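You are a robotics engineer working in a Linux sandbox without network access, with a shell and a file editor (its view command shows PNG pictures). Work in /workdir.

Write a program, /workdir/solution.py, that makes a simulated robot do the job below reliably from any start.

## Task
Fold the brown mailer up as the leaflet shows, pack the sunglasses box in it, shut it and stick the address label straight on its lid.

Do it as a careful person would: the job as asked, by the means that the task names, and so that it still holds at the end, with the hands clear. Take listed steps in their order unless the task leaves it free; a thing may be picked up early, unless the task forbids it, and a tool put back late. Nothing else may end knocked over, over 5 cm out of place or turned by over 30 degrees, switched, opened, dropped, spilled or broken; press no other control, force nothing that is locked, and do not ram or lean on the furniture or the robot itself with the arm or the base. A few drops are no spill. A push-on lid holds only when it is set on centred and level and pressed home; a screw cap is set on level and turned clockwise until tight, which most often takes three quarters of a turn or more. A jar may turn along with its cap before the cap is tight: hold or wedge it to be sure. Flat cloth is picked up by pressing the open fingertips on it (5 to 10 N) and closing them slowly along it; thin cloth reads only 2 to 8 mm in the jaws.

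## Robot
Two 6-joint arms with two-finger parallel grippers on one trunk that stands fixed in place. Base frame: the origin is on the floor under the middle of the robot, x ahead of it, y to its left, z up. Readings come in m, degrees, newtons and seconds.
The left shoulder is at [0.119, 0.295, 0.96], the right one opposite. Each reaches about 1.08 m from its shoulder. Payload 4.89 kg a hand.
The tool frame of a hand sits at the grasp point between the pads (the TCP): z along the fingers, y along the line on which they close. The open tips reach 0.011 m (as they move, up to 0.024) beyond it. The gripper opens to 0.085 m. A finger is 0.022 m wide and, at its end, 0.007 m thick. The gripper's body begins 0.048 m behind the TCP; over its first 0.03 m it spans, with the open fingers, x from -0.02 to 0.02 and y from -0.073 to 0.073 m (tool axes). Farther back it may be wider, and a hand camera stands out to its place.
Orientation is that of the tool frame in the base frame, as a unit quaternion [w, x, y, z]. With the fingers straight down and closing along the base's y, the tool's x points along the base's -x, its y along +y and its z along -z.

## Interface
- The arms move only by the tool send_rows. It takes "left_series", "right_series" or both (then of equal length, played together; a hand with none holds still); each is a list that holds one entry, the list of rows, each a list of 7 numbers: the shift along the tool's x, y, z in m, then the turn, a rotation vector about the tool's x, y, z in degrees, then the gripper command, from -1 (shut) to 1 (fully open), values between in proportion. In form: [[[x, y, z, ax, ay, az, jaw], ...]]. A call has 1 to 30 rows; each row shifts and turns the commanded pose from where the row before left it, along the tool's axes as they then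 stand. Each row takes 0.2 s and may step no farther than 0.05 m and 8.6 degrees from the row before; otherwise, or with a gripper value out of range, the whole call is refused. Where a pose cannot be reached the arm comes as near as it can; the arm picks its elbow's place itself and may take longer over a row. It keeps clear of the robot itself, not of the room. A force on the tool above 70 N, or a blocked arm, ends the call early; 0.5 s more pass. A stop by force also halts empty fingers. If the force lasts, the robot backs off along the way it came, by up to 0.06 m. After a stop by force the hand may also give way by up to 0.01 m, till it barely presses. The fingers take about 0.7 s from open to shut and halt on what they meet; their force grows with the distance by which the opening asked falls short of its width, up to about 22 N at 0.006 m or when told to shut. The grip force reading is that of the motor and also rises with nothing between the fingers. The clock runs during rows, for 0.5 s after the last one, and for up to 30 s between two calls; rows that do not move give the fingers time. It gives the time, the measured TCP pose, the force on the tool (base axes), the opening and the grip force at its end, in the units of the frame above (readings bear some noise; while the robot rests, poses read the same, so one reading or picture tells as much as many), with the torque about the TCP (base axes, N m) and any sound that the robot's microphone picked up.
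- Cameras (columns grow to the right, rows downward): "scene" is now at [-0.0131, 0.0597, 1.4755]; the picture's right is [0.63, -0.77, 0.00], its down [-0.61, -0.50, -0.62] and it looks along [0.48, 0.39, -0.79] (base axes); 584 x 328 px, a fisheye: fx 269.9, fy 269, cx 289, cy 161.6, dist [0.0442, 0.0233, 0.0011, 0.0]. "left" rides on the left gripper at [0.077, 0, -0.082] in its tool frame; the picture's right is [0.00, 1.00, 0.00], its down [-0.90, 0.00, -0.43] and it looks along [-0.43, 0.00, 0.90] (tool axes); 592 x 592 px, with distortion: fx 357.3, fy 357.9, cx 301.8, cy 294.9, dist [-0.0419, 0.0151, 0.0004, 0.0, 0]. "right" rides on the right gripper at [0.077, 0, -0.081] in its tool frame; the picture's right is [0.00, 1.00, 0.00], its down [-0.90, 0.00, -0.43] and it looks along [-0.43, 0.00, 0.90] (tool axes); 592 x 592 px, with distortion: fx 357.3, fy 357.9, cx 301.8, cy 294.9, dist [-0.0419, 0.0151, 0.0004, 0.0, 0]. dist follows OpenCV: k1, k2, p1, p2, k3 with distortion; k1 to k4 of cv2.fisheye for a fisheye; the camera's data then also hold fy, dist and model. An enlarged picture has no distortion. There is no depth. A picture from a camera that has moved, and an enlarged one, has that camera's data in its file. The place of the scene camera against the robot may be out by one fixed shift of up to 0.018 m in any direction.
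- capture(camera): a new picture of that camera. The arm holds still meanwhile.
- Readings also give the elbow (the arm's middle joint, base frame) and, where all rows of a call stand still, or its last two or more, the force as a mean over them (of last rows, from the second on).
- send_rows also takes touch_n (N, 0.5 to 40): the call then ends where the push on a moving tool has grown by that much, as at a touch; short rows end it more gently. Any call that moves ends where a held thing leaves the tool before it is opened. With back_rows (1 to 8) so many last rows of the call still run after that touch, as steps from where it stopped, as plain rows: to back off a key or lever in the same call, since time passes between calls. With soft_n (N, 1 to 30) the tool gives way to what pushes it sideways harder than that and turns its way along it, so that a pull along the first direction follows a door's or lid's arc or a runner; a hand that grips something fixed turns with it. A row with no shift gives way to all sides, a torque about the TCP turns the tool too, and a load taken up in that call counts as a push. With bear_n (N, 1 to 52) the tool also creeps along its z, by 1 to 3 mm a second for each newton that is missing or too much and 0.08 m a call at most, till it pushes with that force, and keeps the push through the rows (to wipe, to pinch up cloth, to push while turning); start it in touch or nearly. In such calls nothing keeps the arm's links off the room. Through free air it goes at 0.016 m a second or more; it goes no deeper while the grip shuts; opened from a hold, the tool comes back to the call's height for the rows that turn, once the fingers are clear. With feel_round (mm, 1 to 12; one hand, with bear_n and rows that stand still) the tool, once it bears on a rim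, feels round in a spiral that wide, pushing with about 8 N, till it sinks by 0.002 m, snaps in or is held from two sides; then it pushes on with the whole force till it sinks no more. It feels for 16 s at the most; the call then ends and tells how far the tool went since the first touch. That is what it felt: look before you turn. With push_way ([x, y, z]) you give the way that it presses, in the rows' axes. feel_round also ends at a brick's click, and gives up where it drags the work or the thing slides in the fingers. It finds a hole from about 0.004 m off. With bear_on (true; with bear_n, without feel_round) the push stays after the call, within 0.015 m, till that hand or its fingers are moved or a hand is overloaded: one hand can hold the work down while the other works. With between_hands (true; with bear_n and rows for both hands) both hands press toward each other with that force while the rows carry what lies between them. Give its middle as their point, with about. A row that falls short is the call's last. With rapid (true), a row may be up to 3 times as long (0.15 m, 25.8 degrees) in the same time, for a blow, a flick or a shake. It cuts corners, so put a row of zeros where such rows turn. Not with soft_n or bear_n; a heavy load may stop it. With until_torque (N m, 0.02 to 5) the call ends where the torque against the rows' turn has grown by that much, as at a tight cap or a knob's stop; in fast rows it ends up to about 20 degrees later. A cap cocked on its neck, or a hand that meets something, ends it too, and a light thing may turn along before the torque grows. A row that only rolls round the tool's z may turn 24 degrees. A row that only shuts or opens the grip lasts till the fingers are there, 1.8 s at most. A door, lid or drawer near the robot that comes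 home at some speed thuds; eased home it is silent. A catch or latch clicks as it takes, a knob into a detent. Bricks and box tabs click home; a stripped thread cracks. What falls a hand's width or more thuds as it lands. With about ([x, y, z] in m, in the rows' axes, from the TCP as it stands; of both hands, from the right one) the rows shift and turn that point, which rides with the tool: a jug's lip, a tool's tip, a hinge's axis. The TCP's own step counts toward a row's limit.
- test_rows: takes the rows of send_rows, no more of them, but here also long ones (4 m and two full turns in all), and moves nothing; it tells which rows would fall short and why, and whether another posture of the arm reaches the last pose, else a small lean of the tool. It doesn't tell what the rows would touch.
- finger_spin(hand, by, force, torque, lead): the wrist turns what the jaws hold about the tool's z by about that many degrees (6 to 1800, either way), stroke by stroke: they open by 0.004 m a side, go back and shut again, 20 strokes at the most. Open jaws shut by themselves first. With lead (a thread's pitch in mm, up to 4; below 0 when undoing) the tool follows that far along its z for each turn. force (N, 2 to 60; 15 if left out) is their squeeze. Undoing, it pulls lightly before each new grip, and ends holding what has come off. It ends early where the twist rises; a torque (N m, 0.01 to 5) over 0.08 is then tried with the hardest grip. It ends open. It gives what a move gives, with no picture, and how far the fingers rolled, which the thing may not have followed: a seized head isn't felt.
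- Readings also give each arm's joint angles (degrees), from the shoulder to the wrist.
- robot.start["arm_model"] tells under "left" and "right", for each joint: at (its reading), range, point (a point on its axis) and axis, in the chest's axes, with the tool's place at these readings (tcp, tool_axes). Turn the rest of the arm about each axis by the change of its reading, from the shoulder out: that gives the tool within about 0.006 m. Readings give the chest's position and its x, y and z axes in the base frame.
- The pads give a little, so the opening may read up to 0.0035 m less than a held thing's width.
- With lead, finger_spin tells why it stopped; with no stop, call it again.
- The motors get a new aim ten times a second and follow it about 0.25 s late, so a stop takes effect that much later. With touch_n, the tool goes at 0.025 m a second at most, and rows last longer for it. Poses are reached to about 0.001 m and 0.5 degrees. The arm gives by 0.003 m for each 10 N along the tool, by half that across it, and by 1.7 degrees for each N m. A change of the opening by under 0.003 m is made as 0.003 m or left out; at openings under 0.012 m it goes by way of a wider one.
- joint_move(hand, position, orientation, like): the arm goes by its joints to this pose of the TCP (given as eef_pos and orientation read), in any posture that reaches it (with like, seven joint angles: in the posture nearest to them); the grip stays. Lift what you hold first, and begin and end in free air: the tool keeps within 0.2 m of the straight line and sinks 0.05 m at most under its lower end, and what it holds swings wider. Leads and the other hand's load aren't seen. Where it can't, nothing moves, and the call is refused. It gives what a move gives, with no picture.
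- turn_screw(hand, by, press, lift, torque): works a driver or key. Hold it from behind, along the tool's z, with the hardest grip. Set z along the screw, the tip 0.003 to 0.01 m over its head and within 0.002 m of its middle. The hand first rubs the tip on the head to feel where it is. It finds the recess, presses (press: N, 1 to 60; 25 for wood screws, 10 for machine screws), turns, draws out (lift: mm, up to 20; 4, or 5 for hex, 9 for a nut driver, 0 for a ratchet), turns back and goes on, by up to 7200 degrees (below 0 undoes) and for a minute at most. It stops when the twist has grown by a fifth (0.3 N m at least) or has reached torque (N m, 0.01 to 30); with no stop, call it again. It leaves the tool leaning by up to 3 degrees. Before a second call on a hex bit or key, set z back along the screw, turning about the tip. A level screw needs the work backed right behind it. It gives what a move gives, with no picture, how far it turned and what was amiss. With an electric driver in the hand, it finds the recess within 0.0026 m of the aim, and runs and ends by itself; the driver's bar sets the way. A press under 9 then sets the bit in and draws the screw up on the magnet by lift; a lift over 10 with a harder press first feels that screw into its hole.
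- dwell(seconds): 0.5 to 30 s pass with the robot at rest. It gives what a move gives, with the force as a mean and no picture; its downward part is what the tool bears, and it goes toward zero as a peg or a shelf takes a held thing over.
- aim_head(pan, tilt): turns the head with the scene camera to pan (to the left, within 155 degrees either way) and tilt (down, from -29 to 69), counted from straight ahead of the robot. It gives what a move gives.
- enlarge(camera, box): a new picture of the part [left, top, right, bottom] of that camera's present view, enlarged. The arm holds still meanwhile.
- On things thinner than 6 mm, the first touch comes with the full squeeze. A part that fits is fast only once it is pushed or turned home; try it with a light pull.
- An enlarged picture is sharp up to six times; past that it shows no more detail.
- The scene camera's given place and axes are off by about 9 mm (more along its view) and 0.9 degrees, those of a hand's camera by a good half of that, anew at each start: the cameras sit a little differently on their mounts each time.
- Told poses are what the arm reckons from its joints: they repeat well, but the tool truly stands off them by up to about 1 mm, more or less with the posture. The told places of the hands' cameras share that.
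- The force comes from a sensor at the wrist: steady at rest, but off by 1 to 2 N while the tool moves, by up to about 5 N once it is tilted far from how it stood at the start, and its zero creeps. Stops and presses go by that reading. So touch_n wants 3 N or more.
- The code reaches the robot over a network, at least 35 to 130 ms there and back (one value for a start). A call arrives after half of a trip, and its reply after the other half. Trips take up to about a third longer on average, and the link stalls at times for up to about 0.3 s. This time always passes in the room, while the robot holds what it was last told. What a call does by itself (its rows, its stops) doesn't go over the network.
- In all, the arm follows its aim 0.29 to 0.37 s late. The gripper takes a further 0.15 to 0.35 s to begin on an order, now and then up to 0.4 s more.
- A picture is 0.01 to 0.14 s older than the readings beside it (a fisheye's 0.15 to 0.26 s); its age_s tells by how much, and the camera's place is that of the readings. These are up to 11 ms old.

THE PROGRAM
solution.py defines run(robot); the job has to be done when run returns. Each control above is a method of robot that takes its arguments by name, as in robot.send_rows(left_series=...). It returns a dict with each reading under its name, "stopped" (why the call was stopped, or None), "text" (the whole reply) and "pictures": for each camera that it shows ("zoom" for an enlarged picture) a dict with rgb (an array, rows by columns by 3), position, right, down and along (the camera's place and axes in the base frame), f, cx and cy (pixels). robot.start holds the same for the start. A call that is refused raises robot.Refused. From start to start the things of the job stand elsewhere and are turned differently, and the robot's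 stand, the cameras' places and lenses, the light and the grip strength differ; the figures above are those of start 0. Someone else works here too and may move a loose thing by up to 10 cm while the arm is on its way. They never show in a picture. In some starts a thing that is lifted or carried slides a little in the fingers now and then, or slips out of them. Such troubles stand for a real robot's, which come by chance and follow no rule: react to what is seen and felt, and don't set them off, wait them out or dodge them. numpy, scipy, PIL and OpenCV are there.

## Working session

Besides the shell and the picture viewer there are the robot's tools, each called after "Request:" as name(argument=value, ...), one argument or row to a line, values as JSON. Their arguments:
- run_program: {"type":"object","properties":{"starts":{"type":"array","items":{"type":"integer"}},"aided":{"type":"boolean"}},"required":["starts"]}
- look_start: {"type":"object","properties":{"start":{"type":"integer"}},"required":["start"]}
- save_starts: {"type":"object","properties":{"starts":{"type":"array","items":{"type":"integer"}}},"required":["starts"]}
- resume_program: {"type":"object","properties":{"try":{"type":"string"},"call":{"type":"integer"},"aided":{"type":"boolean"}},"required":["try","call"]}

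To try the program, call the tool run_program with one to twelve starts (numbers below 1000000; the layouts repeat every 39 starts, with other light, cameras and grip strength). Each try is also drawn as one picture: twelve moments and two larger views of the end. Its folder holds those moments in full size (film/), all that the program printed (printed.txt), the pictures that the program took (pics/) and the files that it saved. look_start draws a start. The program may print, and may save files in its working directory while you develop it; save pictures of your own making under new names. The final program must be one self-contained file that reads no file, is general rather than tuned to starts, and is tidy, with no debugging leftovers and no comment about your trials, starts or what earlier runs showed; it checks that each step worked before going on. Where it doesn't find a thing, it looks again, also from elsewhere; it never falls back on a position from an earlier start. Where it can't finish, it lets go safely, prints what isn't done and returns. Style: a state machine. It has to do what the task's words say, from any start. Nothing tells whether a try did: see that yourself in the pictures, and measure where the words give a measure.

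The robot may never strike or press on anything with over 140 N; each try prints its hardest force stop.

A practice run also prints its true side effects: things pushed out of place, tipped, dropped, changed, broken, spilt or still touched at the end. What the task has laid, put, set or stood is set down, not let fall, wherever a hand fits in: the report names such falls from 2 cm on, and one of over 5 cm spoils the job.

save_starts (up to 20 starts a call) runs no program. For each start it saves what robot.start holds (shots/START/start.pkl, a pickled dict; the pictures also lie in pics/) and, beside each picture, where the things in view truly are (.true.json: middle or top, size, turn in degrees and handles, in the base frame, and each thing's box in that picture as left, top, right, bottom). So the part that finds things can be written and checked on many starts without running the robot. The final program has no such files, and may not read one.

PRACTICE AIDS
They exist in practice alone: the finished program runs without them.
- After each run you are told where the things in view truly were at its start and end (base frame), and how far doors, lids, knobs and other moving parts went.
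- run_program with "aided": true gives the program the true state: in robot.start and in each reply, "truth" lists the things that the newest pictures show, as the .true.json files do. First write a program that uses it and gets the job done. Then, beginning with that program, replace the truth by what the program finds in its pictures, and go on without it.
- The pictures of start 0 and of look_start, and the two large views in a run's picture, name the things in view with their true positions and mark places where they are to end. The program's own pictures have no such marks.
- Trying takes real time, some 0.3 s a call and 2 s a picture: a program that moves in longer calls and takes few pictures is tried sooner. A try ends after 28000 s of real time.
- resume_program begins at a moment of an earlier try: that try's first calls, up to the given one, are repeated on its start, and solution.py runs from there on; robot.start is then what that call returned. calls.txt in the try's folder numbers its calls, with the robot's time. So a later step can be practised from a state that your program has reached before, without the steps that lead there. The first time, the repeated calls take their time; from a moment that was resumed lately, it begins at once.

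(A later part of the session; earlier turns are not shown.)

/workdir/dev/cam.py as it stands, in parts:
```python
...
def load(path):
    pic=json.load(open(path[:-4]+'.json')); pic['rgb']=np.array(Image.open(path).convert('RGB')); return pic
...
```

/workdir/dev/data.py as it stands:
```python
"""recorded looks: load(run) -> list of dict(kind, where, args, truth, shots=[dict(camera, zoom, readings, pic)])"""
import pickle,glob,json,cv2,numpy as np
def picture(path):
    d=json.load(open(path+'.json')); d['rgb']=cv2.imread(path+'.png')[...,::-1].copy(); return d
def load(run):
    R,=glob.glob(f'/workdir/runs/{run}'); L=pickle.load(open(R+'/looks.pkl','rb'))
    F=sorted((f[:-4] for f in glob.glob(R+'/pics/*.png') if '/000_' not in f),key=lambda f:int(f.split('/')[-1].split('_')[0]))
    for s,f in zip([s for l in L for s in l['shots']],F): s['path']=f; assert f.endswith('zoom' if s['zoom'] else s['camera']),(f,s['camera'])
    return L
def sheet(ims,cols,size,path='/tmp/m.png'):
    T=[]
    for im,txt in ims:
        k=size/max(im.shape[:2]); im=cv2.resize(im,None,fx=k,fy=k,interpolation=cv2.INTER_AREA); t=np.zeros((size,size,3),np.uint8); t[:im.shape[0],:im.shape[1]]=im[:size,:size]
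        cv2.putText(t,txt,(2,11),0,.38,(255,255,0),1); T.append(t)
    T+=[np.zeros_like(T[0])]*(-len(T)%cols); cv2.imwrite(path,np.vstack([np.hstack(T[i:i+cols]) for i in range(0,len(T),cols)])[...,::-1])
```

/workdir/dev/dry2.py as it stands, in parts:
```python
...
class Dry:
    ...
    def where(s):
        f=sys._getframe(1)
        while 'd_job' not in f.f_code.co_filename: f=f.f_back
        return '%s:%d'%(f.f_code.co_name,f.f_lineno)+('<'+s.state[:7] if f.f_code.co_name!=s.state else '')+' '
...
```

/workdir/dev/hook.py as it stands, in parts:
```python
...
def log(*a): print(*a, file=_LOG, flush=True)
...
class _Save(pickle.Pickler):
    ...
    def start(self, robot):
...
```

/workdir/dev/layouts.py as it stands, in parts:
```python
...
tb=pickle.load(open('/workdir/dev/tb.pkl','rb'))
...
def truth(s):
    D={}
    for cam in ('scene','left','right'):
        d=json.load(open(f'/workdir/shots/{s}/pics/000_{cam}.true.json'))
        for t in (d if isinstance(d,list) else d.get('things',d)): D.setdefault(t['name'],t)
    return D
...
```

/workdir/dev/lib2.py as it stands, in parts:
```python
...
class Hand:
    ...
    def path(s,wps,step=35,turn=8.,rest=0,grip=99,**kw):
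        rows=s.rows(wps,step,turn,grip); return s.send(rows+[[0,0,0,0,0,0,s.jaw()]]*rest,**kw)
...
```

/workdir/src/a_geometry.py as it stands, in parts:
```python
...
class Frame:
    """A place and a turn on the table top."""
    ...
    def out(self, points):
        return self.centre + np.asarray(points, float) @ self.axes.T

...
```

View /tmp/m.png

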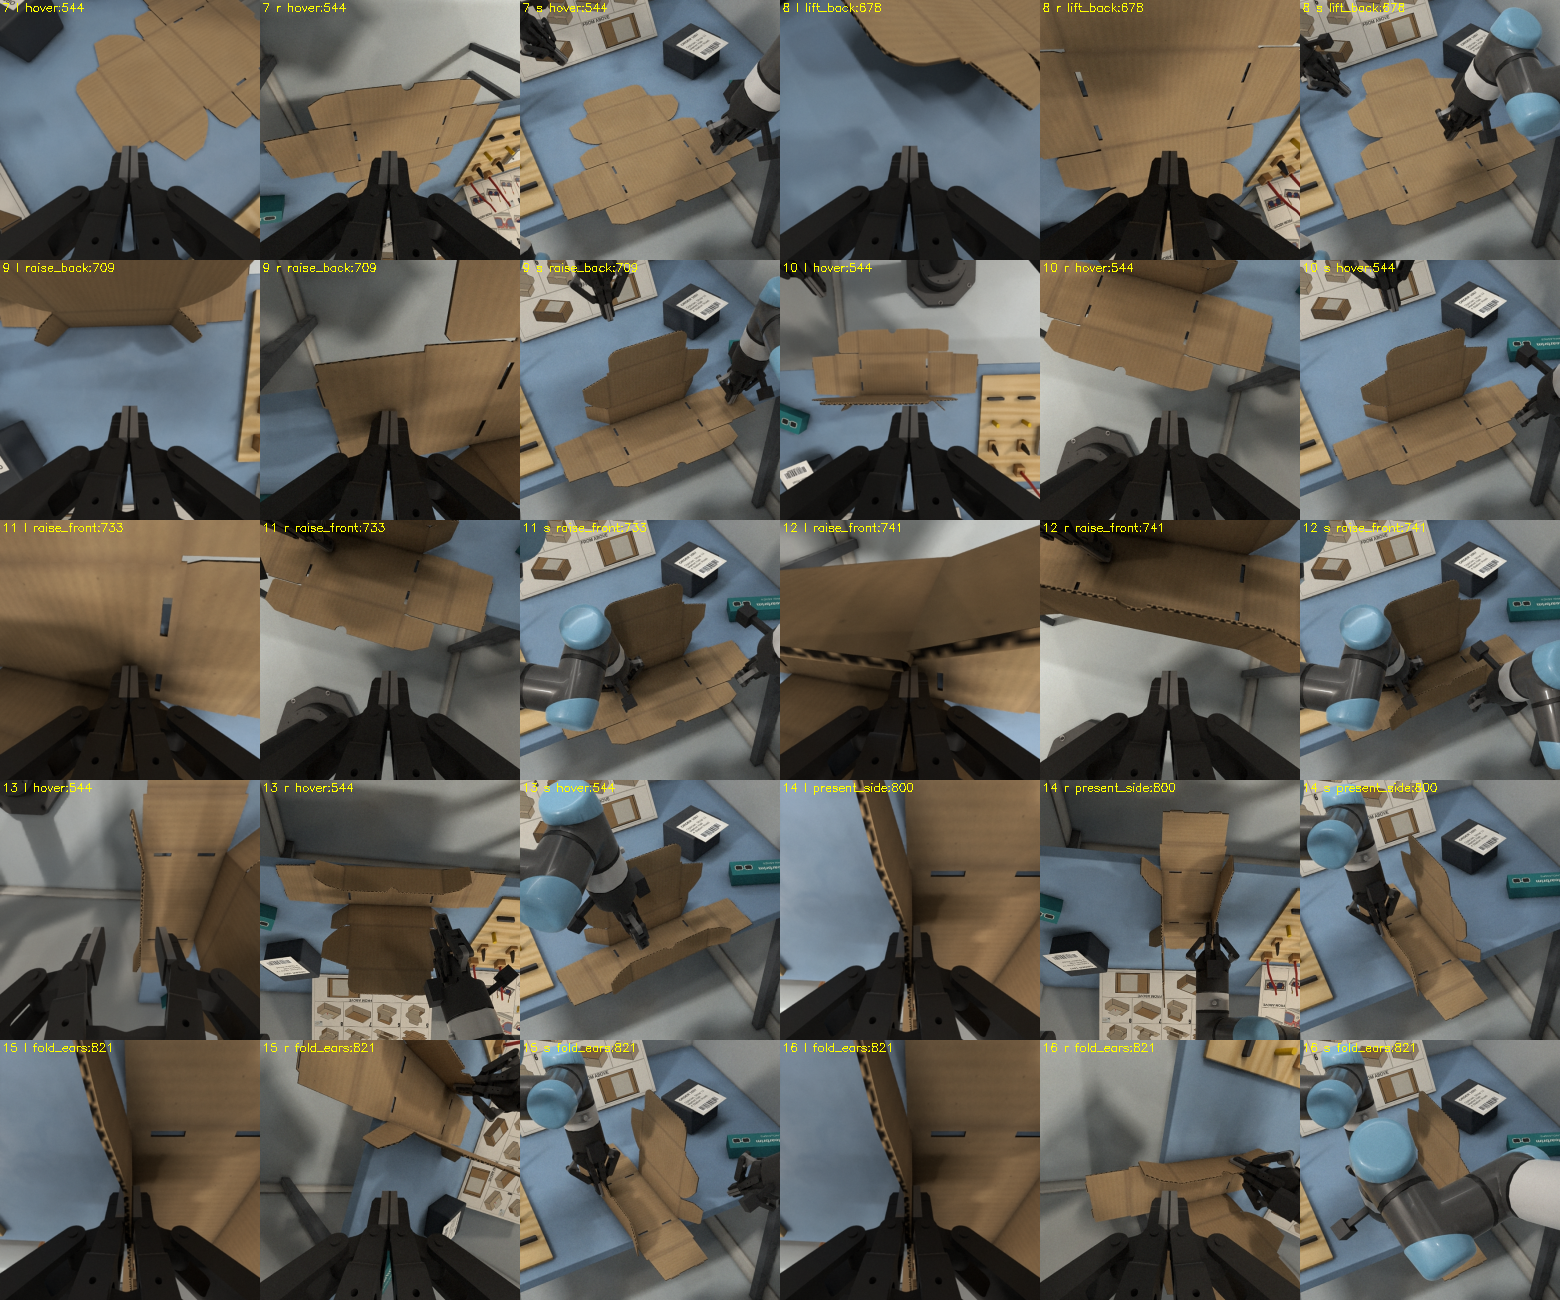

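View /tmp/n.png

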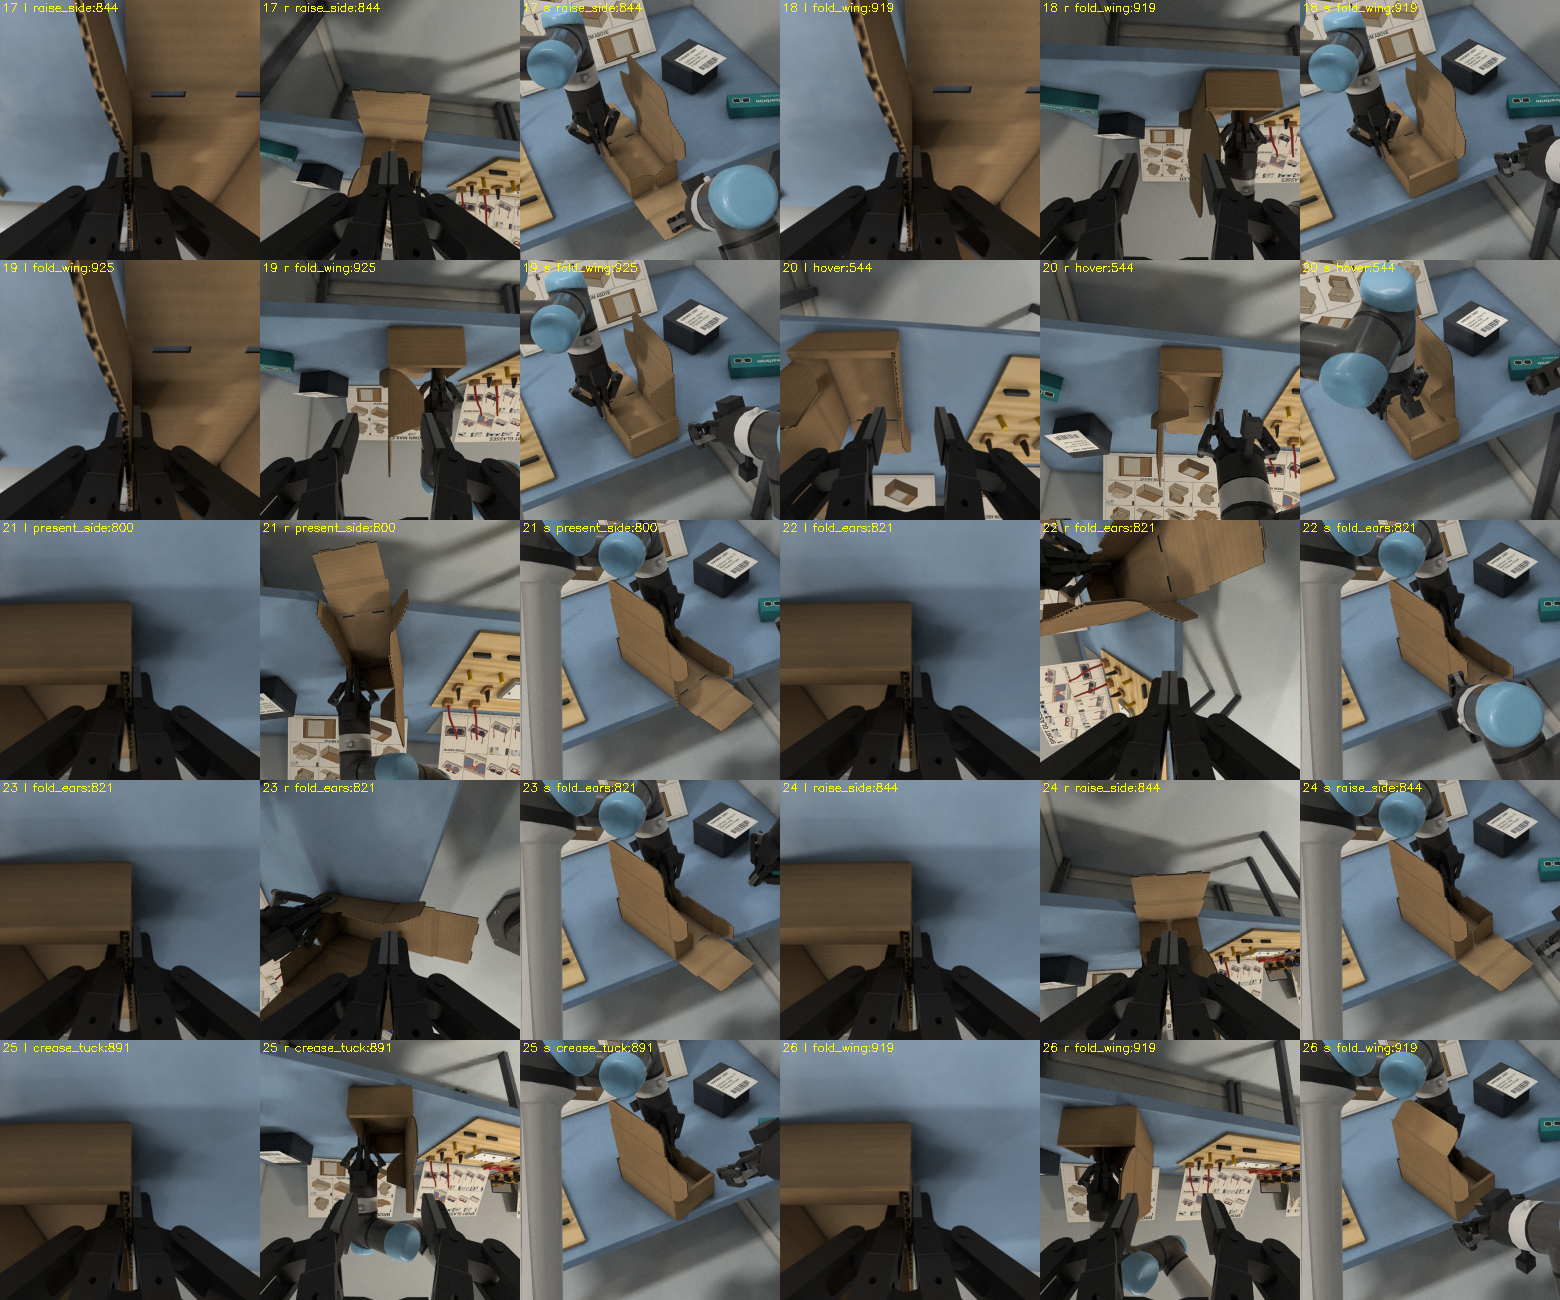

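```bash
cd /workdir && cat dev/cam.py | sed -n 1,22p; python - <<'E'
import sys,pickle; sys.path.insert(0,'/workdir/dev')
import numpy as np,cv2
from layouts import *
g={}; exec(open('src/a_geometry.py').read(),g); Frame=g['Frame']
def proj(p,P):
    d=P/1000-p['position']; x,y,z=d@p['right'],d@p['down'],d@p['along']; k=p['dist']
    if p['model']=='fisheye':
        r=np.hypot(x,y); t=np.arctan2(r,z); s=t*(1+k[0]*t**2+k[1]*t**4+k[2]*t**6)/r
    else: r2=(x*x+y*y)/z**2; s=np.where((z>0)&(r2<1.6),(1+k[0]*r2+k[1]*r2**2)/z,1e3)
    return np.c_[p['cx']+p['f']*x*s,p['cy']+p['fy']*y*s]
def grid(x0,x1,y0,y1,z): return np.array([(x,y,z) for x in np.linspace(x0,x1,12) for y in np.linspace(y0,y1,12)])
S={}
for s in range(39):
    st=pickle.load(open(f'shots/{s}/start.pkl','rb')); D=truth(s); F=lambda n:Frame(np.array(D[n]['centre'])*1000,D[n]['yaw']); T=Frame(tb[s][0]*1000,tb[s][1])
    R={'brown':F('brown mailer').out(grid(-70,70,-90,200,3)),'teal':F('sunglasses box').out(grid(-60,60,-12,12,30)),'label':F('address label').out(grid(-35,35,-35,35,75)),'blue':T.out(np.r_[grid(50,130,-150,-120,0),grid(520,700,300,380,0)]),'wood':T.out(grid(-300,-120,-120,-90,10)),'floor':T.out(grid(100,500,-300,-100,-740))}
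    for c,p in st['pictures'].items():
        for k,P in R.items():
            uv=proj(p,P).round().astype(int); h,w=p['rgb'].shape[:2]; ok=(uv[:,0]>=0)&(uv[:,0]<w)&(uv[:,1]>=0)&(uv[:,1]<(h if c=='scene' else 350))
            if ok.mean()>.7: S.setdefault(k,[]).append((s,c,np.median(p['rgb'][uv[ok,1],uv[ok,0]],axis=0)))
np.set_printoptions(precision=2,suppress=True,linewidth=200)
for k,v in S.items():
    C=np.array([x[2] for x in v])+6; L=np.log(C); c1=L[:,0]-L[:,2]; c2=L[:,1]-(L[:,0]+L[:,2])/2
    q=(0,5,25,50,75,95,100); print(k,len(v),'c1',np.percentile(c1,q),'c2',np.percentile(c2,q),'G',np.percentile(C[:,1],q).round())
d={k:{(s,c):x for s,c,x in v} for k,v in S.items()}
for s in range(0,39,2):
    print(s,[(k,d[k][s,'scene'].astype(int).tolist()) for k in d if (s,'scene') in d[k]])
E
```

```text
import numpy as np, cv2, json, pickle
from PIL import Image
def project(pic, P):
    P=np.asarray(P,float); d=P-np.array(pic['position'])
    x=d@np.array(pic['right']); y=d@np.array(pic['down']); z=d@np.array(pic['along'])
    f=pic['f']; fy=pic.get('fy',f); m=pic.get('model'); k=pic.get('dist')
    if m=='fisheye':
        r=np.hypot(x,y)+1e-12; th=np.arctan2(r,z); t2=th*th
        td=th*(1+k[0]*t2+k[1]*t2**2+k[2]*t2**3+k[3]*t2**4); a=x/r*td; b=y/r*td
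        bad=th>1.45
    else:
        bad=z<1e-3; z=np.maximum(z,1e-3); a=x/z; b=y/z
        if k is not None:
            r2=a*a+b*b; bad=bad|(r2>2.2); s=1+k[0]*r2+k[1]*r2**2+k[4]*r2**3
            a,b=a*s+2*k[2]*a*b+k[3]*(r2+2*a*a), b*s+k[2]*(r2+2*b*b)+2*k[3]*a*b
    uv=np.stack([pic['cx']+f*a, pic['cy']+fy*b],-1)
    uv[bad]=-1e4
    return uv
def load(path):
    pic=json.load(open(path[:-4]+'.json')); pic['rgb']=np.array(Image.open(path).convert('RGB')); return pic
def rect(pic, c, ex, ey, w, h, res):
    # picture of plane: columns along ex, rows along -ey
brown 48 c1 [0.31 0.37 0.46 0.51 0.54 0.57 0.58] c2 [0.01 0.04 0.06 0.07 0.08 0.09 0.1 ] G [116. 120. 133. 142. 159. 184. 232.]
teal 42 c1 [-1.   -0.94 -0.77 -0.65 -0.56 -0.45  0.01] c2 [0.02 0.19 0.29 0.33 0.38 0.43 0.46] G [ 36.  76.  99. 118. 127. 148. 189.]
label 39 c1 [-0.04 -0.01  0.04  0.07  0.12  0.15  0.17] c2 [-0.02  0.    0.01  0.02  0.03  0.04  0.04] G [106. 143. 174. 194. 218. 235. 260.]
blue 38 c1 [-0.42 -0.38 -0.29 -0.26 -0.21 -0.04  0.26] c2 [-0.03 -0.02  0.01  0.02  0.04  0.04  0.05] G [104. 123. 128. 138. 160. 190. 217.]
wood 36 c1 [-0.41 -0.37  0.02  0.15  0.49  0.61  0.64] c2 [-0.03  0.    0.04  0.08  0.11  0.13  0.13] G [ 78.  81. 118. 157. 180. 226. 236.]
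floor 111 c1 [-0.38 -0.29 -0.12 -0.04  0.01  0.39  0.5 ] c2 [-0.02 -0.    0.01  0.03  0.04  0.09  0.13] G [ 86.  97. 127. 144. 162. 185. 209.]
0 [('brown', [131, 113, 85]), ('teal', [51, 90, 100]), ('label', [99, 104, 103]), ('blue', [76, 98, 118]), ('wood', [126, 153, 146]), ('floor', [91, 101, 104])]
2 [('brown', [165, 134, 90]), ('teal', [56, 106, 99]), ('label', [195, 186, 164]), ('blue', [115, 119, 118]), ('wood', [211, 172, 111]), ('floor', [129, 130, 122])]
4 [('brown', [171, 148, 106]), ('teal', [45, 108, 109]), ('label', [195, 196, 184]), ('blue', [118, 143, 158]), ('wood', [221, 192, 133]), ('floor', [146, 156, 155])]
6 [('brown', [185, 151, 105]), ('teal', [67, 131, 125]), ('label', [227, 221, 208]), ('blue', [134, 154, 168]), ('wood', [176, 173, 130]), ('floor', [137, 140, 134])]
8 [('brown', [170, 140, 96]), ('teal', [49, 110, 104]), ('label', [194, 187, 169]), ('blue', [112, 132, 144]), ('wood', [211, 174, 112]), ('floor', [141, 146, 139])]
10 [('brown', [160, 129, 88]), ('teal', [52, 102, 95]), ('label', [182, 175, 154]), ('blue', [103, 117, 124]), ('wood', [205, 168, 109]), ('floor', [142, 142, 133])]
12 [('brown', [181, 153, 106]), ('teal', [51, 127, 123]), ('label', [215, 215, 197]), ('blue', [124, 150, 164]), ('wood', [123, 123, 113]), ('floor', [146, 153, 147])]
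14 [('brown', [150, 118, 84]), ('teal', [47, 88, 87]), ('label', [175, 165, 154]), ('blue', [109, 125, 140]), ('wood', [57, 74, 83]), ('floor', [86, 86, 85])]
16 [('brown', [151, 125, 88]), ('teal', [52, 106, 108]), ('label', [190, 187, 175]), ('blue', [105, 127, 141]), ('wood', [135, 136, 118])]
18 [('brown', [150, 116, 82]), ('teal', [47, 88, 85]), ('label', [191, 179, 165]), ('blue', [113, 117, 130]), ('wood', [204, 160, 105]), ('floor', [148, 144, 140])]
20 [('brown', [154, 129, 93]), ('teal', [58, 98, 109]), ('label', [163, 162, 156]), ('blue', [116, 123, 122]), ('wood', [205, 174, 121]), ('floor', [108, 111, 111])]
22 [('brown', [148, 117, 82]), ('teal', [45, 95, 93]), ('label', [170, 161, 148]), ('blue', [99, 115, 129]), ('wood', [153, 149, 112]), ('floor', [123, 124, 118])]
24 [('brown', [135, 110, 77]), ('teal', [37, 72, 69]), ('label', [144, 141, 129]), ('blue', [99, 118, 130]), ('wood', [55, 75, 83])]
26 [('brown', [185, 151, 106]), ('teal', [65, 116, 116]), ('label', [226, 215, 198]), ('blue', [139, 157, 162]), ('wood', [120, 117, 108]), ('floor', [101, 105, 103])]
28 [('brown', [160, 130, 90]), ('teal', [27, 69, 69]), ('label', [154, 148, 134]), ('blue', [109, 130, 143]), ('wood', [204, 168, 110]), ('floor', [121, 124, 117])]
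30 [('brown', [187, 163, 127]), ('teal', [62, 123, 131]), ('label', [209, 212, 211]), ('blue', [144, 162, 189]), ('wood', [245, 219, 166]), ('floor', [169, 180, 187])]
32 [('brown', [155, 126, 93]), ('teal', [56, 88, 91]), ('label', [175, 172, 166]), ('blue', [110, 130, 149]), ('wood', [136, 133, 113]), ('floor', [136, 139, 136])]
34 [('brown', [157, 134, 96]), ('teal', [42, 113, 112]), ('label', [172, 173, 165]), ('blue', [110, 131, 146]), ('wood', [127, 172, 176]), ('floor', [114, 122, 120])]
36 [('brown', [179, 151, 111]), ('teal', [56, 121, 122]), ('label', [213, 212, 203]), ('blue', [133, 156, 176]), ('wood', [53, 72, 83]), ('floor', [119, 125, 125])]
38 [('brown', [161, 137, 99]), ('teal', [54, 113, 114]), ('label', [192, 191, 182])]
```

```bash
cd /workdir && python - <<'E'
import sys; sys.path.insert(0,'/workdir/dev')
from data import *
L=load('043_start11')
ims=[]
for i in (29,31,32,33,34,35,36,37,39,40):
    S=L[i]['shots']; pick=[[s for s in S if s['camera']==c][-1] for c in ('left','right','scene')]
    ims+=[(picture(s['path'])['rgb'],'%d %s %s'%(i,s['camera'][0],L[i]['where'].split('<')[1][:14])) for s in pick]
sheet(ims,6,250)
E
```

```text
Traceback (most recent call last):
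  File "<stdin>", line 7, in <module>
IndexError: list index out of range
```

View /tmp/m.png

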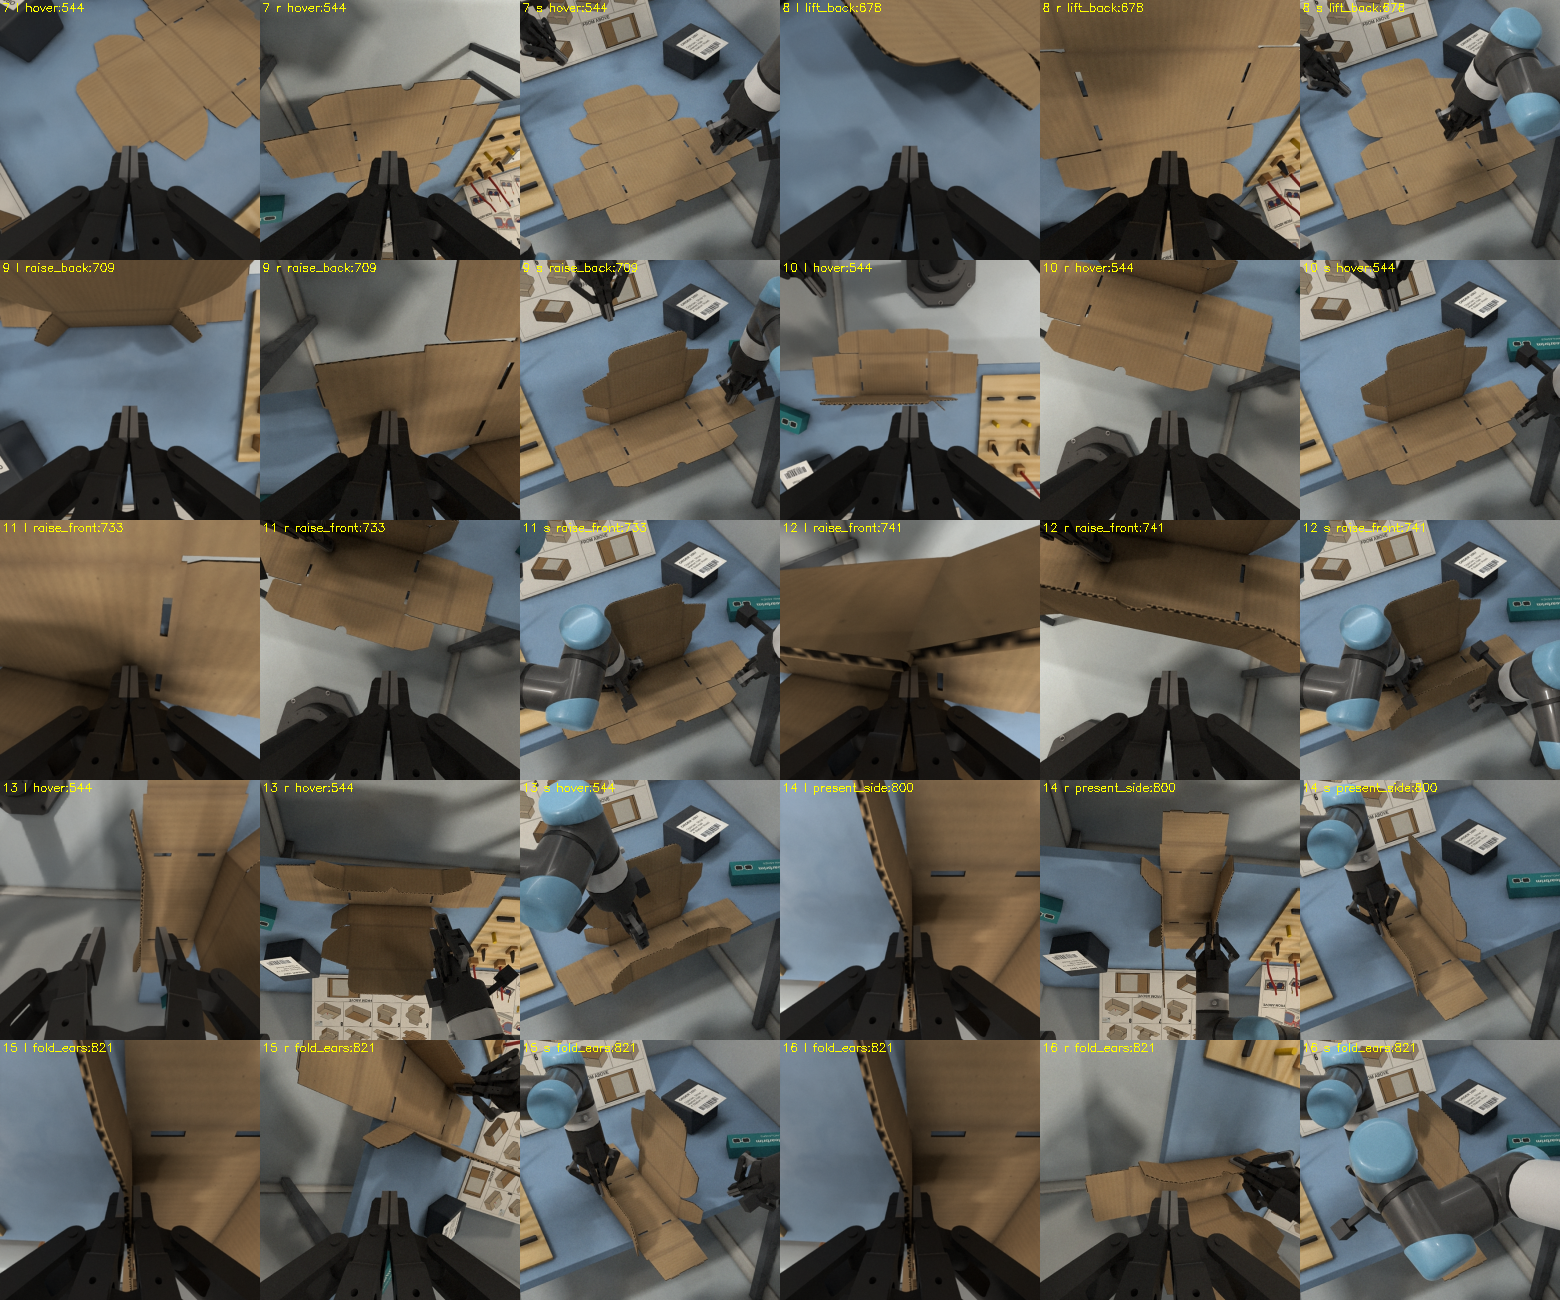

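```bash
cd /workdir && wc -l src/*.py dev/*.py
```

```text
   173 src/a_geometry.py
   222 src/b_hand.py
   707 src/d_job.py
    15 dev/build.py
    27 dev/cam.py
    46 dev/card.py
    15 dev/data.py
   101 dev/dry.py
    97 dev/dry2.py
     5 dev/ed.py
    53 dev/fake_eyes.py
   109 dev/hook.py
    34 dev/kin.py
    18 dev/lay.py
    22 dev/layouts.py
    70 dev/lib0.py
   106 dev/lib1.py
   123 dev/lib2.py
    10 dev/mont.py
    10 dev/opt.py
    39 dev/pinopt.py
    17 dev/search.py
   276 dev/steps.py
     1 dev/tbl.py
     2 dev/tbl2.py
  2298 total
```

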